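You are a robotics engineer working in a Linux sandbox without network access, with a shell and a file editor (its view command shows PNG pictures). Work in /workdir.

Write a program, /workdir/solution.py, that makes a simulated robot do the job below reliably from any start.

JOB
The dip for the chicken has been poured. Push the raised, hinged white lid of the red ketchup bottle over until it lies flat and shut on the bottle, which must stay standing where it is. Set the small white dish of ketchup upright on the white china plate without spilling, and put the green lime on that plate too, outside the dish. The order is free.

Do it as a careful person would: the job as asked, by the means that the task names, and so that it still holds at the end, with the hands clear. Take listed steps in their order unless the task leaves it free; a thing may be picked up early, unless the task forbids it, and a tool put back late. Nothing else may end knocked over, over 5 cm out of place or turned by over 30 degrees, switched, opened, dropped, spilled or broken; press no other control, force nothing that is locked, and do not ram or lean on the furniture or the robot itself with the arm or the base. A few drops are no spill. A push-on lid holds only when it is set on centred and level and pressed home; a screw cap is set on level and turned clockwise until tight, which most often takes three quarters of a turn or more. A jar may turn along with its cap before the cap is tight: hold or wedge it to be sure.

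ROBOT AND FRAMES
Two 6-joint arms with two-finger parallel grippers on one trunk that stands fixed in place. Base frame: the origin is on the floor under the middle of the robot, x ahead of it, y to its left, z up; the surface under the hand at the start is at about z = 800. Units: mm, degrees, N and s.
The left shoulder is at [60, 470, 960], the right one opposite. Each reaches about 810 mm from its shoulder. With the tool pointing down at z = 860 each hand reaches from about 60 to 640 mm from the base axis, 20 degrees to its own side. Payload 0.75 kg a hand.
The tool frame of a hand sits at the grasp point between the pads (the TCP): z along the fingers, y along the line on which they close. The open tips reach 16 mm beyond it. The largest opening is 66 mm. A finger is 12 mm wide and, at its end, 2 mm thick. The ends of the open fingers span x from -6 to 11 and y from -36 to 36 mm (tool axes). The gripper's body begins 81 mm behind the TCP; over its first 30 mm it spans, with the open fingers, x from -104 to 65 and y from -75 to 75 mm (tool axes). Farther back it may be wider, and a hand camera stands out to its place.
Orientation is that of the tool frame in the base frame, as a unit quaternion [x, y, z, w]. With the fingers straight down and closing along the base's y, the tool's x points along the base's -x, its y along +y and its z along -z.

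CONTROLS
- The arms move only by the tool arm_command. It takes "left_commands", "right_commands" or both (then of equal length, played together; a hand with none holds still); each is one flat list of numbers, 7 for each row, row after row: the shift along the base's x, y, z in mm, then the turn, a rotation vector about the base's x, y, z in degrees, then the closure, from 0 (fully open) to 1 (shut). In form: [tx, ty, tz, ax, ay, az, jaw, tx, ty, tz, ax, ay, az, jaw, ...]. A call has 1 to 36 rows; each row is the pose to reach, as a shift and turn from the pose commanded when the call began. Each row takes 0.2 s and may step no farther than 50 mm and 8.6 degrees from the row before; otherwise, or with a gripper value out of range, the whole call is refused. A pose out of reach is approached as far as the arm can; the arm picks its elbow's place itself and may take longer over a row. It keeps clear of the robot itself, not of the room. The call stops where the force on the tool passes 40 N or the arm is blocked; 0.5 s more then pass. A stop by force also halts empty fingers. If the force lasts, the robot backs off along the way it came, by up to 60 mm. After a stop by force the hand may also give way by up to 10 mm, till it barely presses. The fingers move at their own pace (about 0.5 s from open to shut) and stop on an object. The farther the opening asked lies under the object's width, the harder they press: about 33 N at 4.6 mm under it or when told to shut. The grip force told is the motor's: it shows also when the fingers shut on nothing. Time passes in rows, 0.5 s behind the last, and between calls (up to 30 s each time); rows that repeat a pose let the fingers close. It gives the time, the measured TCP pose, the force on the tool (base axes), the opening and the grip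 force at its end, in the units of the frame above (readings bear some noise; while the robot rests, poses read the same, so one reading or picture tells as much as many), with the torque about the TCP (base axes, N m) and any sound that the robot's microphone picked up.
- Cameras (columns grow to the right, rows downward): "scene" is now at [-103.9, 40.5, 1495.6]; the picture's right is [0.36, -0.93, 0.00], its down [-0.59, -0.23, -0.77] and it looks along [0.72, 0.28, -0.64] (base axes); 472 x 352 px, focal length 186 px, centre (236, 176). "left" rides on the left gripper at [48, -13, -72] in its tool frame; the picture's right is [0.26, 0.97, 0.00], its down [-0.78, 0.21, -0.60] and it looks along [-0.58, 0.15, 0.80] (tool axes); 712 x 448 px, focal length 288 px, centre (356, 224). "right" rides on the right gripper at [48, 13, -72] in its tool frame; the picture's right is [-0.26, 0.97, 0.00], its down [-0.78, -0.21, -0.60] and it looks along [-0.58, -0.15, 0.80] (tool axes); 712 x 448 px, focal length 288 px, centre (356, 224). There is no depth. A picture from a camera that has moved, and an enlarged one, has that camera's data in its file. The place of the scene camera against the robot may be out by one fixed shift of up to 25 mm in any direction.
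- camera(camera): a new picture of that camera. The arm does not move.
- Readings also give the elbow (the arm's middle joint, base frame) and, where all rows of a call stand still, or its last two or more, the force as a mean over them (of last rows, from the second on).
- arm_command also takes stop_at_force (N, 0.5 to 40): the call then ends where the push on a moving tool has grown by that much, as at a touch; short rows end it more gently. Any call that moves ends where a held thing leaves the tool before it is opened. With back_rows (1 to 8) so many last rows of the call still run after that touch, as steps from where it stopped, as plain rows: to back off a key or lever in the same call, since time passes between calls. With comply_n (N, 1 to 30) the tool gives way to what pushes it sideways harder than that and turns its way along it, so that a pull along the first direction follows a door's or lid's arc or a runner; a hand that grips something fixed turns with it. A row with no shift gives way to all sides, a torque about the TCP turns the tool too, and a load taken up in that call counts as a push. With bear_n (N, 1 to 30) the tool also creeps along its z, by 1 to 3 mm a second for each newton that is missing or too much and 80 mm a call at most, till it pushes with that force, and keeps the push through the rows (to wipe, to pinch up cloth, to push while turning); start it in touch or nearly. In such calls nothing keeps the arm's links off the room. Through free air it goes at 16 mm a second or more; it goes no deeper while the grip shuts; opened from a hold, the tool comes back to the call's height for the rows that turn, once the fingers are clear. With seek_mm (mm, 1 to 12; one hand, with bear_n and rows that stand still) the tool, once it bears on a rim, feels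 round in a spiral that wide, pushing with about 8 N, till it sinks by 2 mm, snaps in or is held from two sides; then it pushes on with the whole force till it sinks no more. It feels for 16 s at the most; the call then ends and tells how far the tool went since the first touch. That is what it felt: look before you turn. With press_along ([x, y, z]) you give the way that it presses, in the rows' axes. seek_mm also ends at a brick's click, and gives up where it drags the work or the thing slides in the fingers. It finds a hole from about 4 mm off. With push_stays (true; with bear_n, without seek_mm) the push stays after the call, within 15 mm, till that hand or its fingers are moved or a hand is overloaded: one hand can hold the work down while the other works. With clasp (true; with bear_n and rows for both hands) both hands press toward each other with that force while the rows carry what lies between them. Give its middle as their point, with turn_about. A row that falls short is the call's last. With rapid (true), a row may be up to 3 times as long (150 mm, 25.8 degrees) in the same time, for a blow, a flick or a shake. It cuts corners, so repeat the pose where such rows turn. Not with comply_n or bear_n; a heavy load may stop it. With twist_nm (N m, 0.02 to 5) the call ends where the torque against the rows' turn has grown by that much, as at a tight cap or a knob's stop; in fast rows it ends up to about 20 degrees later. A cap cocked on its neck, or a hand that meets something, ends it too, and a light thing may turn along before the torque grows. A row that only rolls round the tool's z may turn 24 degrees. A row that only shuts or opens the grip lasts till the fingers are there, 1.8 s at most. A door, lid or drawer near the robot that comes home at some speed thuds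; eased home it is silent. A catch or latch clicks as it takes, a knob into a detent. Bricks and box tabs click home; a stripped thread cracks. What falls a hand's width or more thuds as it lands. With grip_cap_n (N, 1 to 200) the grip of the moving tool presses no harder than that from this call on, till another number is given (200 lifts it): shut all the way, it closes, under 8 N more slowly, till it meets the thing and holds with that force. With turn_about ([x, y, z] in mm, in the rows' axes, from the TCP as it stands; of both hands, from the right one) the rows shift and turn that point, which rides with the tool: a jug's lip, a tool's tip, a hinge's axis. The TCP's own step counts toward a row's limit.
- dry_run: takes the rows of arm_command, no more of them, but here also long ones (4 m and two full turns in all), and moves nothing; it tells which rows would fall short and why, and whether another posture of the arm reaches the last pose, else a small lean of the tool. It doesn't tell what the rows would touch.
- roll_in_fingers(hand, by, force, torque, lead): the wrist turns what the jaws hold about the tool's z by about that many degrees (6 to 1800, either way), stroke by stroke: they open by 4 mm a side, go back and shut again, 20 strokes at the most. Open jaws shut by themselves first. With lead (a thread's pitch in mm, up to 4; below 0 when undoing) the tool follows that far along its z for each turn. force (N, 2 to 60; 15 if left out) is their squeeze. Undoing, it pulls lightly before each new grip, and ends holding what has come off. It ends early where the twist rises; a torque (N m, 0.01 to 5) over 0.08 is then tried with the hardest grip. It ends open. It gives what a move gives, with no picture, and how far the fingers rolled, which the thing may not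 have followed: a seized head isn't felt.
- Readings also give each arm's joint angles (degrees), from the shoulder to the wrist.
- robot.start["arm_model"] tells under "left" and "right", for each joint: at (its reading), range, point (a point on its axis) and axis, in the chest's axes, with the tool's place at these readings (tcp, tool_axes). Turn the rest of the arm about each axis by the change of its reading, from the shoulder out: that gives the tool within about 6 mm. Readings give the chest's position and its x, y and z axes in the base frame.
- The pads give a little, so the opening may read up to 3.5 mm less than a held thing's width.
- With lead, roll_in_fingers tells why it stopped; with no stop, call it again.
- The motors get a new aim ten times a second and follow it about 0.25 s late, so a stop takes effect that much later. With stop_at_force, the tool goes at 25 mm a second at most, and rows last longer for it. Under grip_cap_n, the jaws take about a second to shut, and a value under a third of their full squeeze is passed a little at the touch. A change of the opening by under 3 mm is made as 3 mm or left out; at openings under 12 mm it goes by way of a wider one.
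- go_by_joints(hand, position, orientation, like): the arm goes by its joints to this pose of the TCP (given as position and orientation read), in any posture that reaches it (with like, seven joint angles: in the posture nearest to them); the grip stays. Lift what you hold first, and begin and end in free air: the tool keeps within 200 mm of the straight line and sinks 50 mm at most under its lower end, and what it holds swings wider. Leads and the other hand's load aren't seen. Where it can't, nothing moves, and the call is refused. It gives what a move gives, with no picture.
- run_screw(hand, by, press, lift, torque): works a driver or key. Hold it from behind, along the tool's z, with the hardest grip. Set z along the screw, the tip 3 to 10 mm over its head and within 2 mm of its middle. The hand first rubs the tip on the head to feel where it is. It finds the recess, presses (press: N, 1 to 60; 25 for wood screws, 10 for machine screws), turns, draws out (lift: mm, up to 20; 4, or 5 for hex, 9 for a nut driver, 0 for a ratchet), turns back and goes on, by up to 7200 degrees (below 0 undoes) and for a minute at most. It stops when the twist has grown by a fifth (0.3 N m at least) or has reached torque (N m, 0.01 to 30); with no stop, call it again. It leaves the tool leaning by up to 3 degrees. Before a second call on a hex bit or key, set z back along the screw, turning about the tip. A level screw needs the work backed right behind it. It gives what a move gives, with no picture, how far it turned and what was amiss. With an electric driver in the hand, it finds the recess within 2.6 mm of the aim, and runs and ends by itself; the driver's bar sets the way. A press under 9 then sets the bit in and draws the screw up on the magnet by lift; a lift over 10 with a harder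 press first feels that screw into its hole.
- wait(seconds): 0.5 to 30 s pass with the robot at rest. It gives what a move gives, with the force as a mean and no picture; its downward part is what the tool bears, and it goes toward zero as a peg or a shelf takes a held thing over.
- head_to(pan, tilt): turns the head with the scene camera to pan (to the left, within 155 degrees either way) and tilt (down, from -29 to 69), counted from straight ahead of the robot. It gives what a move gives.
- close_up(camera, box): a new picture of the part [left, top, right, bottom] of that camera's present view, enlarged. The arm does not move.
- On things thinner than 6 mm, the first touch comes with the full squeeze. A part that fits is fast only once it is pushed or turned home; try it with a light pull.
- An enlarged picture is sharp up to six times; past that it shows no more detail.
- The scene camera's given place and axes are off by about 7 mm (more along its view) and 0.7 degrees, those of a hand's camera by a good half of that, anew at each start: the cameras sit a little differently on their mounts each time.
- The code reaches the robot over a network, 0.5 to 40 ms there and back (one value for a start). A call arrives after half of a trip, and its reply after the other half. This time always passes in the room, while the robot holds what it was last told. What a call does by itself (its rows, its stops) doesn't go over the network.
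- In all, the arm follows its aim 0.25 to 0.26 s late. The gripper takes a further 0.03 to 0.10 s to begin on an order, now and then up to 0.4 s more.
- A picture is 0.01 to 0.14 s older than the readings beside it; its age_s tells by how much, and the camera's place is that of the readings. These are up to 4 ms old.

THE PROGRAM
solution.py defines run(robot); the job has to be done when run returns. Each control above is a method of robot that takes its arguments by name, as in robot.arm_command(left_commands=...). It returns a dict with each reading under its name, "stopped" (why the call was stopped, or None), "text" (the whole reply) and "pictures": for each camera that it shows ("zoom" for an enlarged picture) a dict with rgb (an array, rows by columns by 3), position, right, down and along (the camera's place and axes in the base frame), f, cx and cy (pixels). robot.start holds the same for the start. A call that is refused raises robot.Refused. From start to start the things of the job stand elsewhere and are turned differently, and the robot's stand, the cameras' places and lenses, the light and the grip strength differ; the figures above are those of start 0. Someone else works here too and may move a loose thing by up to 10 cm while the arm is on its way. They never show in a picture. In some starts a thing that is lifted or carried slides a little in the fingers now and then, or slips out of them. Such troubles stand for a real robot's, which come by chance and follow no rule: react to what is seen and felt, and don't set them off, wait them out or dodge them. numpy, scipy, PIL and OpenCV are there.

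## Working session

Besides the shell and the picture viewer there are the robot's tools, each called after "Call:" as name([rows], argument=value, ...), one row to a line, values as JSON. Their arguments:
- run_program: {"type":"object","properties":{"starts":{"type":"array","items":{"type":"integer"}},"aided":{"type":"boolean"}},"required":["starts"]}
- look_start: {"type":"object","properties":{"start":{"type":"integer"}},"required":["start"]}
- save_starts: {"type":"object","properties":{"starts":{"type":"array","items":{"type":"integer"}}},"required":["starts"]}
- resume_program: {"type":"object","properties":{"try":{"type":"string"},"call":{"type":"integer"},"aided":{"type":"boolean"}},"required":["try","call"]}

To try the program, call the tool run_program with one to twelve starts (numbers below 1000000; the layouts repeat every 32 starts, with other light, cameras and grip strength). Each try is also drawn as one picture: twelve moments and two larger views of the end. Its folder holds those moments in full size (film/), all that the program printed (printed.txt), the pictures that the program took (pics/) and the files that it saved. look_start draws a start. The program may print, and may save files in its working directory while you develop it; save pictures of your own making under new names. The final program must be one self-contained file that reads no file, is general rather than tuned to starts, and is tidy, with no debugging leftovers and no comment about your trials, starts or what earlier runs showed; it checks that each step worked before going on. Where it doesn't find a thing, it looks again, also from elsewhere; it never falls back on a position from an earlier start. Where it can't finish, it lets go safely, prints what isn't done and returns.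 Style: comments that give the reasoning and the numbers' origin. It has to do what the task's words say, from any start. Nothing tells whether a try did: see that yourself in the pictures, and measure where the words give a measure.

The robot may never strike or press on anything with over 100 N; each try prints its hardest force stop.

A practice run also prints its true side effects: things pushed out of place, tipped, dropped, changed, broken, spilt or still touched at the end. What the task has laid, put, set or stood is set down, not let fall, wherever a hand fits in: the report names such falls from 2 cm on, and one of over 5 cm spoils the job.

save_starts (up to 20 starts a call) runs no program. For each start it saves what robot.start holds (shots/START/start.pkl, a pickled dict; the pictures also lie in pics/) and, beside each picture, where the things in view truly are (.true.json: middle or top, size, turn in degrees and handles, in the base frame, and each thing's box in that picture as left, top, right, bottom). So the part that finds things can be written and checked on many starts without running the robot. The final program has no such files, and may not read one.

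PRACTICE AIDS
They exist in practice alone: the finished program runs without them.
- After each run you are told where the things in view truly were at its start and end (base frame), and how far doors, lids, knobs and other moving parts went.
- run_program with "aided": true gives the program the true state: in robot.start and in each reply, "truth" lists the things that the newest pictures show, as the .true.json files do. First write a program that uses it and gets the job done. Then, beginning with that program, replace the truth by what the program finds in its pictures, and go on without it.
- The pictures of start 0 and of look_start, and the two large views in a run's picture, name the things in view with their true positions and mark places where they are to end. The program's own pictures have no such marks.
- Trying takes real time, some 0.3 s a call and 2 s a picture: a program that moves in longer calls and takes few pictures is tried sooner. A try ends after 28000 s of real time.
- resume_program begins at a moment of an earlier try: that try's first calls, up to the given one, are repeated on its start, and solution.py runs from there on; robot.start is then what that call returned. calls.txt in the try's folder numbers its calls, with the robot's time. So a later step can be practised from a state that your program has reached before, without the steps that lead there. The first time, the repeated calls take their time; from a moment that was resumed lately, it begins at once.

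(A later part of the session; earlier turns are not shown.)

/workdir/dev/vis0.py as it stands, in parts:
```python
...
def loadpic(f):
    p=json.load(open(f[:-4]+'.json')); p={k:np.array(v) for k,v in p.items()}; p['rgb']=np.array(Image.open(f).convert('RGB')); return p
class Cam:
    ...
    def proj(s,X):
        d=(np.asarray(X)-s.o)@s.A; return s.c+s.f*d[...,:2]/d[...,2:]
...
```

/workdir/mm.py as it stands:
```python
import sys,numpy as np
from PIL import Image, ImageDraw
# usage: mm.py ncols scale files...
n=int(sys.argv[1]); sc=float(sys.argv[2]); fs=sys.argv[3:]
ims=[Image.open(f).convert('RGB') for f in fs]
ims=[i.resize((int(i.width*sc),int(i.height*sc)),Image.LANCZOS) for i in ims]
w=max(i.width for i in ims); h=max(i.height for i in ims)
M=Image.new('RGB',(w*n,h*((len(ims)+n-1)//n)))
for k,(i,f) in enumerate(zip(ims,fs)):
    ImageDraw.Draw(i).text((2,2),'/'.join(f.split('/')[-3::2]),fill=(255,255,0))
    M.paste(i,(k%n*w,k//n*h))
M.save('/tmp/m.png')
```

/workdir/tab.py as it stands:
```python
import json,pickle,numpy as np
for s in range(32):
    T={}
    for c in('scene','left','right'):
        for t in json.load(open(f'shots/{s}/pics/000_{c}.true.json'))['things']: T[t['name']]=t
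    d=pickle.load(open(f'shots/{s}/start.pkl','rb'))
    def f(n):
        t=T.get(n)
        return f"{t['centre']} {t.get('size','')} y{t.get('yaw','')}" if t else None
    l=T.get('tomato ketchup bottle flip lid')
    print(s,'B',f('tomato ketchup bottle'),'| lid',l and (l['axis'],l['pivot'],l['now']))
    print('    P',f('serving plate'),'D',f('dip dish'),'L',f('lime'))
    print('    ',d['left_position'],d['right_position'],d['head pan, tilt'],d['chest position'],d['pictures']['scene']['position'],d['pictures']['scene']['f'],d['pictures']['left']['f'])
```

View /workdir/runs/009_start0/film.png

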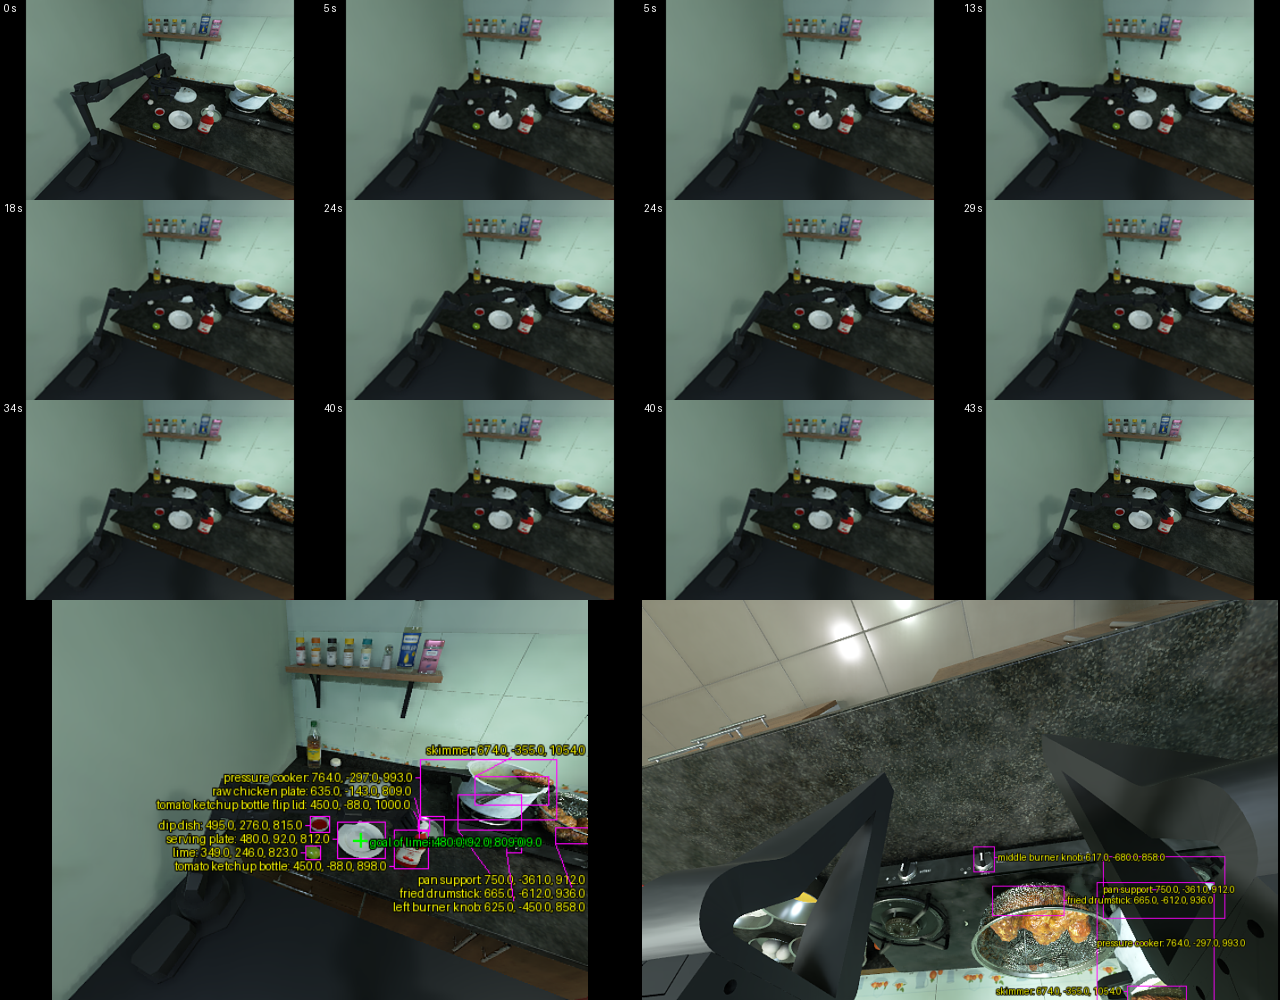

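```bash
cd /workdir; python tab.py; ls runs/009_start0/pics runs/006_start6/pics | head -120; cat runs/009_start0/log.txt
```

```text
0 B [450.0, -88.0, 898.0] [82.0, 52.0, 195.0] y-90.0 | lid ([0.0, 1.0, 0.0], [470.0, -88.0, 997.0], 110.0)
    P [480.0, 92.0, 812.0] [190.0, 187.0, 25.0] y-90.0 D [495.0, 276.0, 815.0] [85.0, 83.0, 30.0] y-70.0 L [349.0, 246.0, 823.0] [59.0, 48.0, 46.0] y93.0
     [305.0, 180.5, 1142.5] [280.7, -623.7, 1133.4] [21.4, 39.7] [0.1, 0.1, 960.0] [-103.9   40.5 1495.6] 185.7 287.5
1 B [400.0, 7.0, 898.0] [82.0, 52.0, 195.0] y-90.0 | lid ([0.0, 1.0, 0.0], [420.0, 7.0, 997.0], 110.0)
    P [430.0, 187.0, 812.0] [190.0, 187.0, 25.0] y-90.0 D [427.0, 396.0, 815.0] [85.0, 83.0, 30.0] y150.0 L [272.0, 227.0, 823.0] [59.0, 48.0, 46.0] y-135.0
     [280.0, 311.9, 1178.3] [300.6, -470.0, 1158.3] [3.8, 43.1] [0.1, 0.1, 959.9] [-100.2    7.1 1489.1] 179.1 287.5
2 B [400.0, 5.0, 898.0] [82.0, 52.0, 195.0] y-90.0 | lid ([0.0, 1.0, 0.0], [420.0, 5.0, 997.0], 110.0)
    P [430.0, 185.0, 812.0] [190.0, 187.0, 25.0] y-90.0 D [446.0, 350.0, 815.0] [85.0, 83.0, 30.0] y-165.0 L [291.0, 373.0, 823.0] [59.0, 48.0, 46.0] y-167.0
     [290.4, 301.6, 1144.1] [300.7, -470.1, 1158.2] [23.7, 42.1] [-0.0, -0.1, 959.9] [-107.9   43.5 1490.9] 231.5 287.5
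3 B [400.0, 49.0, 898.0] [82.0, 52.0, 195.0] y-90.0 | lid ([0.0, 1.0, 0.0], [420.0, 49.0, 997.0], 110.0)
    P [429.0, 209.0, 812.0] [190.0, 187.0, 25.0] y-177.0 D [444.0, 403.0, 815.0] [85.0, 83.0, 30.0] y-30.0 L [263.0, 376.0, 823.0] [59.0, 48.0, 46.0] y100.0
     [289.0, 340.2, 1174.2] [300.4, -469.9, 1158.5] [8.5, 48.6] [0.2, -0.2, 959.9] [-108.    14.9 1479.1] 206.7 287.5
4 B [400.0, -31.0, 898.0] [82.0, 52.0, 195.0] y-90.0 | lid ([0.0, 1.0, 0.0], [420.0, -31.0, 997.0], 110.0)
    P [430.0, 149.0, 812.0] [190.0, 187.0, 25.0] y-90.0 D [492.0, 319.0, 815.0] [85.0, 83.0, 30.0] y97.0 L [292.0, 292.0, 823.0] [59.0, 48.0, 46.0] y-94.0
     [283.0, 213.4, 1143.1] [387.5, -636.1, 1133.3] [26.5, 55.5] [0.1, -0.1, 959.9] [-126.1   40.4 1467.7] 190.3 287.5
5 B [450.0, -52.0, 898.0] [82.0, 52.0, 195.0] y-90.0 | lid ([0.0, 1.0, 0.0], [470.0, -52.0, 997.0], 110.0)
    P [495.0, 131.0, 812.0] [190.0, 187.0, 25.0] y1.0 D [324.0, 307.0, 815.0] [85.0, 83.0, 30.0] y-89.0 L [348.0, 121.0, 823.0] [59.0, 48.0, 46.0] y65.0
     [294.2, 198.3, 1143.7] [300.5, -469.6, 1158.3] [10.2, 55.4] [0.1, -0.1, 960.0] [-117.9   16.  1467.8] 220.4 287.5
6 B [450.0, -75.0, 898.0] [82.0, 52.0, 195.0] y-90.0 | lid ([0.0, 1.0, 0.0], [470.0, -75.0, 997.0], 110.0)
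    P [480.0, 105.0, 812.0] [190.0, 187.0, 25.0] y-90.0 D [436.0, 310.0, 815.0] [85.0, 83.0, 30.0] y-169.0 L [319.0, 142.0, 823.0] [59.0, 48.0, 46.0] y21.0
     [308.8, 173.9, 1142.7] [280.8, -623.7, 1132.4] [0.3, 55.6] [-0.1, 0.1, 960.1] [-1.1680e+02  4.0000e-01  1.4676e+03] 212.1 287.5
7 B [450.0, 27.0, 898.0] [82.0, 52.0, 195.0] y-90.0 | lid ([0.0, 1.0, 0.0], [470.0, 27.0, 997.0], 110.0)
    P [480.0, 207.0, 812.0] [190.0, 187.0, 25.0] y-90.0 D [354.0, 429.0, 815.0] [85.0, 83.0, 30.0] y64.0 L [458.0, 386.0, 823.0] [59.0, 48.0, 46.0] y-119.0
     [292.7, 299.6, 1143.9] [300.5, -470.3, 1158.2] [26.5, 49.1] [0.0, -0.1, 959.9] [-117.8   44.3 1478.4] 239.4 287.5
8 B [400.0, 1.0, 898.0] [82.0, 52.0, 195.0] y-90.0 | lid ([0.0, 1.0, 0.0], [420.0, 1.0, 997.0], 110.0)
    P [430.0, 181.0, 812.0] [190.0, 187.0, 25.0] y-90.0 D [307.0, 430.0, 815.0] [85.0, 83.0, 30.0] y-22.0 L [404.0, 330.0, 823.0] [59.0, 48.0, 46.0] y178.0
     [310.4, 280.3, 1143.1] [300.6, -470.3, 1158.2] [22.3, 42.2] [-0.1, 0.2, 959.9] [-107.1   41.  1490.7] 188.2 287.5
9 B [350.0, -15.0, 898.0] [82.0, 52.0, 195.0] y-90.0 | lid ([0.0, 1.0, 0.0], [370.0, -15.0, 997.0], 110.0)
    P [284.0, 164.0, 812.0] [190.0, 187.0, 25.0] y-104.0 D [331.0, 357.0, 815.0] [85.0, 83.0, 30.0] y68.0 L [233.0, 375.0, 823.0] [59.0, 48.0, 46.0] y-173.0
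     [280.6, 310.8, 1143.6] [300.5, -469.8, 1157.9] [20.5, 61.2] [-0.1, -0.0, 960.0] [-130.9   28.4 1459.1] 216.0 287.5
10 B [400.0, -101.0, 898.0] [82.0, 52.0, 195.0] y-90.0 | lid ([0.0, 1.0, 0.0], [420.0, -101.0, 997.0], 110.0)
    P [430.0, 79.0, 812.0] [190.0, 187.0, 25.0] y-90.0 D [351.0, 259.0, 815.0] [85.0, 83.0, 30.0] y58.0 L [263.0, 162.0, 823.0] [59.0, 48.0, 46.0] y-178.0
     [293.0, 198.9, 1142.6] [270.7, -104.5, 1142.4] [3.5, 52.4] [0.1, 0.1, 960.1] [-112.2    5.9 1472.7] 189.7 287.5
11 B [400.0, -51.0, 898.0] [82.0, 52.0, 195.0] y-90.0 | lid ([0.0, 1.0, 0.0], [420.0, -51.0, 997.0], 110.0)
    P [436.0, 101.0, 812.0] [190.0, 187.0, 25.0] y-89.0 D [417.0, 372.0, 815.0] [85.0, 83.0, 30.0] y51.0 L [287.0, 166.0, 823.0] [59.0, 48.0, 46.0] y-58.0
     [273.6, 225.6, 1143.4] [374.3, -658.3, 1128.5] [8.4, 56.2] [0.1, 0.1, 959.9] [-118.6   13.  1466.6] 188.4 287.5
12 B None | lid ([0.0, 1.0, 0.0], [429.0, -10.0, 997.0], 110.0)
    P [439.0, 170.0, 812.0] [190.0, 187.0, 25.0] y-90.0 D [453.0, 428.0, 815.0] [85.0, 83.0, 30.0] y-20.0 L [319.0, 322.0, 823.0] [59.0, 48.0, 46.0] y-153.0
     [348.9, 369.4, 1143.7] [300.6, -470.0, 1158.0] [5.9, 43.6] [-0.1, 0.3, 960.1] [-101.2   11.  1488.1] 177.5 287.5
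13 B [350.0, -7.0, 898.0] [82.0, 52.0, 195.0] y-90.0 | lid ([0.0, 1.0, 0.0], [370.0, -7.0, 997.0], 110.0)
    P [363.0, 183.0, 812.0] [190.0, 187.0, 25.0] y89.0 D [252.0, 406.0, 815.0] [85.0, 83.0, 30.0] y-168.0 L [223.0, 286.0, 823.0] [59.0, 48.0, 46.0] y-84.0
     [302.6, 327.2, 1144.3] [300.4, -469.8, 1158.6] [18.6, 61.7] [-0.1, 0.2, 960.0] [-130.9   25.6 1458.4] 196.4 287.5
14 B None | lid ([0.0, 1.0, 0.0], [420.0, 51.0, 997.0], 110.0)
    P [411.0, 226.0, 812.0] [190.0, 187.0, 25.0] y83.0 D [396.0, 424.0, 815.0] [85.0, 83.0, 30.0] y-179.0 L [274.0, 467.0, 823.0] [59.0, 48.0, 46.0] y-158.0
     [307.2, 423.8, 1170.3] [300.4, -470.9, 1158.0] [22.2, 40.8] [-0.1, 0.0, 960.1] [-105.6   41.4 1493.5] 232.5 287.5
15 B None | lid ([0.0, 1.0, 0.0], [428.0, -10.0, 997.0], 110.0)
    P [438.0, 170.0, 812.0] [190.0, 187.0, 25.0] y-90.0 D [452.0, 454.0, 815.0] [85.0, 83.0, 30.0] y-73.0 L [342.0, 379.0, 823.0] [59.0, 48.0, 46.0] y27.0
     [279.2, 312.4, 1174.7] [300.3, -469.5, 1158.7] [11.5, 50.0] [-0.0, -0.1, 960.1] [-110.7   19.7 1476.7] 204.8 287.5
16 B [350.0, -96.0, 898.0] [82.0, 52.0, 195.0] y-90.0 | lid ([0.0, 1.0, 0.0], [370.0, -96.0, 997.0], 110.0)
    P [392.0, 98.0, 812.0] [190.0, 187.0, 25.0] y-87.0 D [261.0, 276.0, 815.0] [85.0, 83.0, 30.0] y64.0 L [233.0, 100.0, 823.0] [59.0, 48.0, 46.0] y84.0
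     [303.5, 183.3, 1143.0] [282.1, -69.0, 1141.9] [9.6, 53.3] [0.1, 0.1, 959.9] [-114.7   15.5 1471.1] 226.4 287.5
17 B [450.0, -98.0, 898.0] [82.0, 52.0, 195.0] y-90.0 | lid ([0.0, 1.0, 0.0], [470.0, -98.0, 997.0], 110.0)
    P [480.0, 82.0, 812.0] [190.0, 187.0, 25.0] y-90.0 D [507.0, 290.0, 815.0] [85.0, 83.0, 30.0] y-168.0 L [333.0, 229.0, 823.0] [59.0, 48.0, 46.0] y-90.0
     [304.0, 181.7, 1166.5] [277.5, -628.3, 1134.4] [10.6, 51.5] [0.0, -0.1, 959.9] [-112.5   17.8 1474.1] 232.3 287.5
18 B [450.0, -50.0, 898.0] [82.0, 52.0, 195.0] y-90.0 | lid ([0.0, 1.0, 0.0], [470.0, -50.0, 997.0], 110.0)
    P [480.0, 130.0, 812.0] [190.0, 187.0, 25.0] y-90.0 D [535.0, 345.0, 815.0] [85.0, 83.0, 30.0] y-118.0 L [342.0, 292.0, 823.0] [59.0, 48.0, 46.0] y-89.0
     [291.4, 201.4, 1142.8] [300.5, -470.1, 1158.5] [14.1, 46.7] [-0.0, 0.1, 960.1] [-107.4   25.1 1482.6] 194.8 287.5
19 B [450.0, -121.0, 898.0] [82.0, 52.0, 195.0] y-90.0 | lid ([0.0, 1.0, 0.0], [470.0, -121.0, 997.0], 110.0)
    P [441.0, 45.0, 812.0] [190.0, 187.0, 25.0] y93.0 D [392.0, 326.0, 815.0] [85.0, 83.0, 30.0] y-142.0 L [413.0, 214.0, 823.0] [59.0, 48.0, 46.0] y137.0
     [309.1, 173.8, 1142.3] [272.6, -635.0, 1135.0] [5.6, 53.4] [-0.1, -0.1, 960.0] [-113.9    9.1 1471.1] 210.3 287.5
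20 B [350.0, -97.0, 898.0] [82.0, 52.0, 195.0] y-90.0 | lid ([0.0, 1.0, 0.0], [370.0, -97.0, 997.0], 110.0)
    P [380.0, 83.0, 812.0] [190.0, 187.0, 25.0] y-90.0 D [345.0, 289.0, 815.0] [85.0, 83.0, 30.0] y17.0 L [234.0, 150.0, 823.0] [59.0, 48.0, 46.0] y-99.0
     [297.9, 192.6, 1168.9] [279.5, -78.2, 1141.8] [21.3, 45.8] [-0.1, 0.1, 960.2] [-110.3   37.7 1484.1] 179.9 287.5
21 B [350.0, 3.0, 898.0] [82.0, 52.0, 195.0] y-90.0 | lid ([0.0, 1.0, 0.0], [370.0, 3.0, 997.0], 110.0)
    P [389.0, 171.0, 812.0] [190.0, 187.0, 25.0] y90.0 D [439.0, 352.0, 815.0] [85.0, 83.0, 30.0] y106.0 L [249.0, 365.0, 823.0] [59.0, 48.0, 46.0] y-57.0
     [269.9, 320.1, 1181.2] [300.8, -470.0, 1158.1] [30.1, 43.2] [0.1, -0.1, 960.1] [-114.5   53.6 1489. ] 197.8 287.5
22 B [450.0, -58.0, 898.0] [82.0, 52.0, 195.0] y-90.0 | lid ([0.0, 1.0, 0.0], [470.0, -58.0, 997.0], 110.0)
    P [486.0, 158.0, 812.0] [190.0, 187.0, 25.0] y-89.0 D [479.0, 375.0, 815.0] [85.0, 83.0, 30.0] y17.0 L [335.0, 267.0, 823.0] [59.0, 48.0, 46.0] y20.0
     [277.7, 220.7, 1143.3] [300.7, -469.8, 1158.4] [10.0, 47.6] [0.0, -0.0, 960.0] [-107.    17.6 1480.9] 189.7 287.5
23 B [400.0, -53.0, 898.0] [82.0, 52.0, 195.0] y-90.0 | lid ([0.0, 1.0, 0.0], [420.0, -53.0, 997.0], 110.0)
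    P [430.0, 127.0, 812.0] [190.0, 187.0, 25.0] y-90.0 D [346.0, 368.0, 815.0] [85.0, 83.0, 30.0] y13.0 L [269.0, 135.0, 823.0] [59.0, 48.0, 46.0] y155.0
     [284.8, 211.2, 1142.8] [300.6, -470.2, 1158.3] [26.5, 41.8] [-0.0, -0.0, 959.9] [-109.9   48.4 1491.5] 176.2 287.5
24 B None | lid ([0.0, 1.0, 0.0], [370.0, 44.0, 997.0], 110.0)
    P [300.0, 230.0, 812.0] [190.0, 187.0, 25.0] y-34.0 D [399.0, 426.0, 815.0] [85.0, 83.0, 30.0] y175.0 L [242.0, 463.0, 823.0] [59.0, 48.0, 46.0] y111.0
     [302.2, 398.7, 1143.8] [300.7, -469.7, 1158.0] [25.8, 53.2] [0.1, -0.0, 960.0] [-122.5   40.9 1471.4] 179.4 287.5
25 B None | lid ([0.0, 1.0, 0.0], [420.0, 59.0, 997.0], 110.0)
    P [430.0, 239.0, 812.0] [190.0, 187.0, 25.0] y-90.0 D [434.0, 435.0, 815.0] [85.0, 83.0, 30.0] y1.0 L [277.0, 438.0, 823.0] [59.0, 48.0, 46.0] y40.0
     [369.9, 475.1, 1144.0] [300.8, -469.6, 1158.1] [26.0, 54.4] [-0.0, -0.0, 959.8] [-124.3   40.3 1469.3] 211.2 287.5
26 B [450.0, -25.0, 898.0] [82.0, 52.0, 195.0] y-90.0 | lid ([0.0, 1.0, 0.0], [470.0, -25.0, 997.0], 110.0)
    P [480.0, 155.0, 812.0] [190.0, 187.0, 25.0] y-90.0 D [440.0, 394.0, 815.0] [85.0, 83.0, 30.0] y-180.0 L [320.0, 305.0, 823.0] [59.0, 48.0, 46.0] y1.0
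     [290.2, 203.5, 1143.4] [300.6, -470.2, 1158.1] [18.6, 41.3] [-0.1, -0.0, 960.0] [-103.6   34.7 1492.5] 235.8 287.5
27 B [450.0, -82.0, 898.0] [82.0, 52.0, 195.0] y-90.0 | lid ([0.0, 1.0, 0.0], [470.0, -82.0, 997.0], 110.0)
    P [475.0, 104.0, 812.0] [190.0, 187.0, 25.0] y93.0 D [533.0, 314.0, 815.0] [85.0, 83.0, 30.0] y-139.0 L [324.0, 197.0, 823.0] [59.0, 48.0, 46.0] y171.0
     [286.9, 208.4, 1176.9] [282.1, -621.7, 1134.7] [10.9, 46.3] [-0.0, 0.2, 959.9] [-105.7   19.6 1483.2] 183.3 287.5
28 B [400.0, -53.0, 898.0] [82.0, 52.0, 195.0] y-90.0 | lid ([0.0, 1.0, 0.0], [420.0, -53.0, 997.0], 110.0)
    P [430.0, 127.0, 812.0] [190.0, 187.0, 25.0] y-90.0 D [366.0, 428.0, 815.0] [85.0, 83.0, 30.0] y-44.0 L [278.0, 165.0, 823.0] [59.0, 48.0, 46.0] y-40.0
     [282.4, 214.9, 1143.2] [300.6, -470.2, 1158.4] [27.1, 60.2] [-0.0, -0.0, 960.2] [-133.3   37.7 1460.5] 182.1 287.5
29 B [400.0, -54.0, 898.0] [82.0, 52.0, 195.0] y-90.0 | lid ([0.0, 1.0, 0.0], [420.0, -54.0, 997.0], 110.0)
    P [430.0, 126.0, 812.0] [190.0, 187.0, 25.0] y-90.0 D [411.0, 361.0, 815.0] [85.0, 83.0, 30.0] y-44.0 L [270.0, 164.0, 823.0] [59.0, 48.0, 46.0] y-111.0
     [270.1, 230.0, 1170.7] [300.1, -470.2, 1158.1] [6.5, 56.1] [-0.1, 0.1, 960.1] [-118.1   10.2 1466.7] 192.7 287.5
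30 B [350.0, -95.0, 898.0] [82.0, 52.0, 195.0] y-90.0 | lid ([0.0, 1.0, 0.0], [370.0, -95.0, 997.0], 110.0)
    P [380.0, 85.0, 812.0] [190.0, 187.0, 25.0] y-90.0 D [245.0, 256.0, 815.0] [85.0, 83.0, 30.0] y95.0 L [224.0, 144.0, 823.0] [59.0, 48.0, 46.0] y-114.0
     [258.9, 131.2, 1142.3] [300.4, -470.2, 1158.1] [21.8, 60.4] [0.0, -0.1, 960.0] [-130.2   30.6 1460.3] 182.8 287.5
31 B [450.0, -93.0, 898.0] [82.0, 52.0, 195.0] y-90.0 | lid ([0.0, 1.0, 0.0], [470.0, -93.0, 997.0], 110.0)
    P [480.0, 87.0, 812.0] [190.0, 187.0, 25.0] y-90.0 D [488.0, 393.0, 815.0] [85.0, 83.0, 30.0] y125.0 L [333.0, 128.0, 823.0] [59.0, 48.0, 46.0] y126.0
     [287.2, 208.2, 1143.3] [278.8, -625.8, 1137.5] [7.7, 52.2] [-0.1, -0.1, 960.0] [-112.5   12.8 1473. ] 196.2 287.5
runs/006_start6/pics:
000_left.json
000_left.png
000_right.json
000_right.png
000_scene.json
000_scene.png
001_zoom.json
001_zoom.png
002_zoom.json
002_zoom.png
003_zoom.json
003_zoom.png
004_zoom.json
004_zoom.png
006_left.json
006_left.png
012_left.json
012_left.png
018_left.json
018_left.png
024_left.json
024_left.png
030_left.json
030_left.png
036_left.json
036_left.png
042_left.json
042_left.png
049_left.json
049_left.png
055_left.json
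055_left.png
061_left.json
061_left.png
067_left.json
067_left.png
073_left.json
073_left.png
079_left.json
079_left.png
084_left.json
084_left.png

runs/009_start0/pics:
000_left.json
000_left.png
000_right.json
000_right.png
000_scene.json
000_scene.png
006_left.json
006_left.png
008_left.json
008_left.png
010_left.json
010_left.png
015_left.json
015_left.png
019_left.json
019_left.png
023_left.json
023_left.png
028_zoom.json
028_zoom.png
029_left.json
029_left.png
036_zoom.json
036_zoom.png
037_left.json
037_left.png
043_zoom.json
043_zoom.png
044_left.json
044_left.png
049_zoom.json
049_zoom.png
050_left.json
050_left.png
 t=4.1 to [439.7 115.3 917. ] err [-0.2 -1.1  5.3] [-0.5 -0.4  0.1] F [-16.1  14.3  -1.1] w 66.0 q [43 35 64  0 80 -2] way [-1  1 -1  0 -1 -1] sag [-0.49  0.04] band [1.07 0.5 ]  
  settle t=5.1 to [439.7 115.3 917. ] err [ 1.5 -1.4  2.1] [-0.6 -0.5  0.1] F [-7.5  5.5  0.7] w 66.0 q [43 36 64  0 80 -2] way [0 1 0 0 0 0] sag [-0.54  0.04] band [1.07 0.5 ]  
  settle t=6.0 to [439.7 115.3 917. ] err [ 1.2 -0.5 -0.1] [-0.4 -0.2  0.1] F [-12.9  11.5  -1.4] w 66.0 q [43 36 64  0 80 -2] way [0 1 0 0 1 0] sag [-0.52  0.04] band [1.07 0.5 ]  
 t=12.6 to [ 409.7  115.3 1067. ] err [ 0.  -0.3 -4.6] [ 0.5  0.6 -0.1] F [ 12.3 -10.2   0.9] w 66.0 q [ 40  -3 113  55  16 -61] way [-1 -1  1  1 -1 -1] sag [-0.18 -0.03] band [1.1 0.5]  
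  settle t=13.5 to [ 409.7  115.3 1067. ] err [ 0.1  0.4 -0.6] [-0.  -0.2  0. ] F [11.3 -9.6  0.6] w 66.0 q [ 40  -3 113  57  16 -63] way [ 0 -1  0  1 -1 -1] sag [-0.18 -0.03] band [1.1 0.5]  
 t=15.9 to [ 421.4  -47.  1081. ] err [-0.6 -0.7  0.6] [-0.1  0.2 -0.4] F [-14.6  20.  -10.8] w 66.0 q [ 51  29  55  17  54 -24] way [ 1  1 -1 -1  1  1] sag [ 0.04 -0.43] band [1.08 0.49]  
 t=17.5 to [ 424.2  -51.1 1056. ] err [-0.3  0.7 -3. ] [ 0.   0.4 -0.4] F [ 1.9 -2.2  6. ] w 66.0 q [55 28 62  1 45 -1] way [ 1  1  1 -1 -1  1] sag [ 0.02 -0.17] band [1.08 0.45]  
  settle t=18.4 to [ 424.2  -51.1 1056. ] err [-0.  -0.9  1.2] [-0.3 -0.1 -0.1] F [-8.8 13.7 -4.7] w 66.0 q [55 28 61  0 45  0] way [ 1  0 -1 -1  0  1] sag [ 0.02 -0.22] band [1.08 0.44]  
 t=20.3 to [ 518.5  -78.7 1063.8] err [-1.2  0.4  3.7] [ 0.1 -0.2  0.1] F [-12.3  11.9  -2.3] w 0.0 q [ 49  40  48  11  30 -13] way [-1  1 -1  1 -1 -1] sag [-0.19 -0.19] band [1.08 0.44]  
  settle t=21.2 to [ 518.5  -78.7 1063.8] err [0.6 0.6 2.8] [-0.3 -0.3 -0. ] F [-11.4  10.7  -1.2] w 0.0 q [ 48  40  48  12  30 -14] way [-1  1  0  1  0 -1] sag [-0.29 -0.19] band [1.08 0.44]  
  settle t=22.2 to [ 518.5  -78.7 1063.8] err [0.2 0.1 1.5] [-0.2  0.1 -0. ] F [-12.3  15.6  -3.8] w 0.0 q [ 48  40  48  12  30 -13] way [1 1 0 0 1 1] sag [-0.32 -0.19] band [1.08 0.44]  
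 t=23.8 to [ 515.5  -78.7 1034.8] err [ 0.7  0.2 -2.4] [0.1 0.4 0.1] F [ 21.3 -21.9   3. ] w 0.0 q [ 49  40  54  13  25 -15] way [ 1 -1  1  1 -1 -1] sag [-0.21 -0.25] band [1.16 0.46]  
  settle t=24.7 to [ 515.5  -78.7 1034.8] err [-0.1 -0.1 -2.2] [0.2 0.2 0.2] F [ 17.6 -17.6   0.7] w 0.0 q [ 49  40  54  13  24 -15] way [ 0 -1  1  1 -1 -1] sag [-0.18 -0.26] band [1.18 0.46]  
  settle t=25.7 to [ 515.5  -78.7 1034.8] err [-0.2 -0.1 -2. ] [0.2 0.2 0.2] F [ 18.4 -17.1  -0.2] w 0.0 q [ 49  40  54  13  24 -15] way [ 0 -1  0  1  0 -1] sag [-0.15 -0.26] band [1.2  0.46]  
x45 t=27.7 to [ 488.5  -78.7 1033.8] err [1.6 1.7 2.5] [-0.  -0.1  0.2] F [ 19.  -19.5   1.9] w 0.0 q [ 51  36  62  10  21 -12] way [ 1 -1  1 -1 -1  1] sag [-0.17 -0.31] band [1.19 0.46]  
      TRUE ip lid [472, -88, 1017] ang 87.9 | bottle [450, -88, 898] yaw -90.0 tilt 0
x30 t=29.2 to [ 473.5  -78.7 1033.8] err [-1.1 -0.6 -0.6] [ 0.2  0.  -0. ] F [ 17.6 -19.9   2.1] w 0.0 q [52 33 66  7 19 -8] way [ 1 -1  1 -1 -1  1] sag [-0.17 -0.3 ] band [1.19 0.46]  
      TRUE ip lid [459, -88, 1014] ang 46.3 | bottle [450, -88, 898] yaw -90.0 tilt 0
x15 t=30.6 to [ 458.5  -78.7 1033.8] err [-1.  -0.2 -1.5] [ 0.1 -0.1 -0. ] F [ 16.4 -19.6   1. ] w 0.0 q [54 32 70  4 17 -4] way [ 1 -1  1 -1 -1  1] sag [-0.15 -0.27] band [1.19 0.46]  
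      TRUE ip lid [455, -88, 1010] ang 31.4 | bottle [450, -88, 898] yaw -90.0 tilt 0
x5 t=31.7 to [ 448.5  -78.7 1033.8] err [-1.3 -0.3 -0.6] [ 0.1 -0.1 -0. ] F [ 15.7 -19.8   1.5] w 0.0 q [55 30 72  1 16 -1] way [ 1 -1  1 -1 -1  1] sag [-0.14 -0.27] band [1.19 0.46]  
      TRUE ip lid [453, -88, 1009] ang 26.1 | bottle [450, -88, 898] yaw -90.0 tilt 0
x-7 t=33.1 to [ 436.5  -78.7 1033.8] err [ 0.4  0.4 -1.1] [ 0.2 -0.1  0. ] F [ 14.7 -19.7   1.4] w 0.0 q [56 29 74 -3 15  3] way [ 1 -1  1 -1 -1  1] sag [-0.12 -0.25] band [1.2  0.46]  
      TRUE ip lid [452, -88, 1007] ang 19.2 | bottle [450, -88, 898] yaw -90.0 tilt 0
h8 t=34.3 to [ 436.5  -78.7 1026.8] err [-1.5 -0.7 -1.5] [-0.3  0.  -0.3] F [ 1.3 -2.8  6.2] w 0.0 q [56 29 75 -1 13  1] way [ 0  1  1  1 -1  0] sag [-0.12 -0.25] band [1.2  0.46]  
      TRUE ip lid [450, -88, 1002] ang 5.0 | bottle [450, -88, 898] yaw -90.0 tilt 0
h3 t=35.5 to [ 436.5  -78.7 1021.8] err [-1.6 -0.9  3.2] [-0.5 -0.  -0.4] F [ 4.3 -8.2  9.2] w 0.0 q [56 29 76 -1 13  1] way [ 0  1  1 -1  0  1] sag [-0.12 -0.25] band [1.2  0.46]  
      TRUE ip lid [450, -88, 1002] ang 4.6 | bottle [450, -88, 898] yaw -90.0 tilt 0
h0 t=36.8 to [ 436.5  -78.7 1018.8] err [-1.2 -1.3  6.2] [-1.1 -0.3 -0.2] F [ 0.9 -3.2  9.8] w 0.0 q [56 29 76 -1 12  1] way [ 0  1  1 -1 -1  1] sag [-0.12 -0.25] band [1.2  0.46]  
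      TRUE ip lid [450, -88, 1002] ang 4.8 | bottle [450, -88, 898] yaw -90.0 tilt 0
h-3 t=38.4 to [ 436.5  -78.7 1015.8] err [-0.8 -1.2  8.9] [-1.  -0.6 -0.3] F [ 4.6 -4.4 11.7] w 0.0 q [56 29 76 -1 12  2] way [ 0  1  1 -1  0  1] sag [-0.12 -0.25] band [1.2  0.46]  
      TRUE ip lid [450, -88, 1002] ang 4.6 | bottle [450, -88, 898] yaw -90.0 tilt 0
press 2 [ 435.7  -79.5 1024.4] [ 3.1 -3.3 12.7] [-0.11 -0.72 -0.67  1.2  -0.73 -1.36] [] None
      TRUE ip lid [450, -88, 1002] ang 4.0 | bottle [450, -88, 898] yaw -90.0 tilt 0
press 4 [ 436.   -78.9 1024.1] [ 0.1  1.2 13.3] [-0.21 -1.27 -0.92  1.49 -1.08 -1.66] [] None
      TRUE ip lid [450, -88, 1002] ang 3.5 | bottle [450, -88, 898] yaw -90.0 tilt 0
press 6 [ 436.1  -78.2 1022.5] [ 3.  -4.2 18.4] [-0.21 -1.81 -1.07  1.18 -1.43 -1.46] ['heard: click'] None
      TRUE ip lid [450, -88, 1000] ang -0.0 | bottle [450, -88, 898] yaw -90.0 tilt 0
```

```bash
cd /workdir; python mm.py 3 0.8 runs/009_start0/pics/0{06,08,10,15,19,23,29,37,44,50}_left.png runs/006_start6/pics/0{06,30}_left.png
```

```text
(no output)
```

View /tmp/m.png

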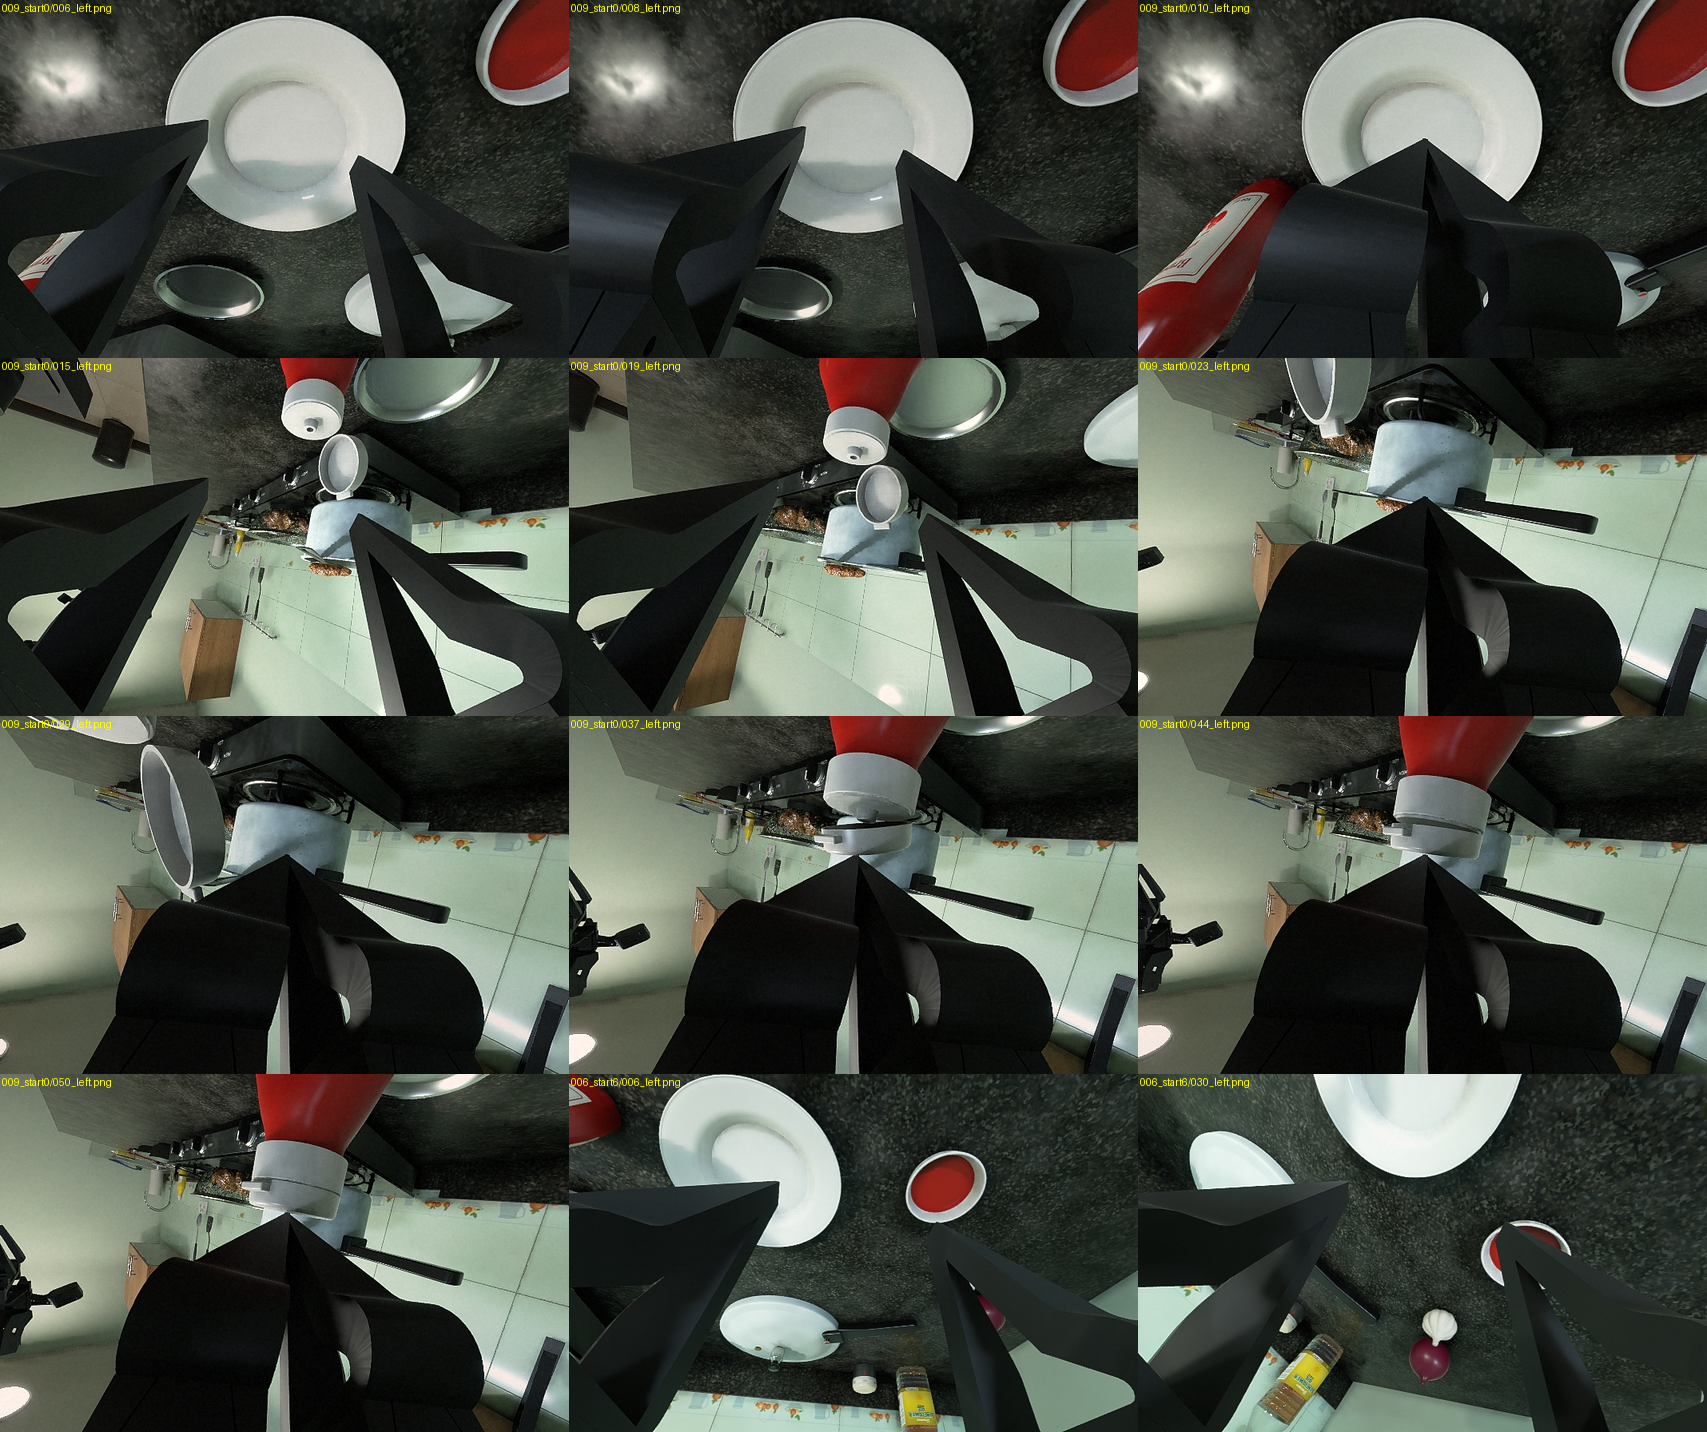

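```bash
cd /workdir/dev; cat > ortho.py <<'E'
from vis0 import *
def ortho(cam,z,x0=100,x1=750,y0=-300,y1=750,s=3):
    X,Y=np.meshgrid(np.arange(x1,x0,-s),np.arange(y1,y0,-s),indexing='ij')
    uv=cam.proj(np.stack([X,Y,np.full(X.shape,z)],-1)).astype(np.float32)
    return cv2.remap(cam.rgb,uv[...,0],uv[...,1],cv2.INTER_CUBIC)
ims=[]
for s in range(32):
    c=Cam(loadpic(f'../shots/{s}/pics/000_scene.png')); o=ortho(c,820).copy(); cv2.putText(o,str(s),(3,15),0,.5,(255,255,0)); ims.append(o)
ims+=[ims[0]*0]*3
Image.fromarray(np.vstack([np.hstack(ims[i:i+5]) for i in range(0,35,5)])).save('/tmp/m.png')
E
python ortho.py
```

```text
(no output)
```

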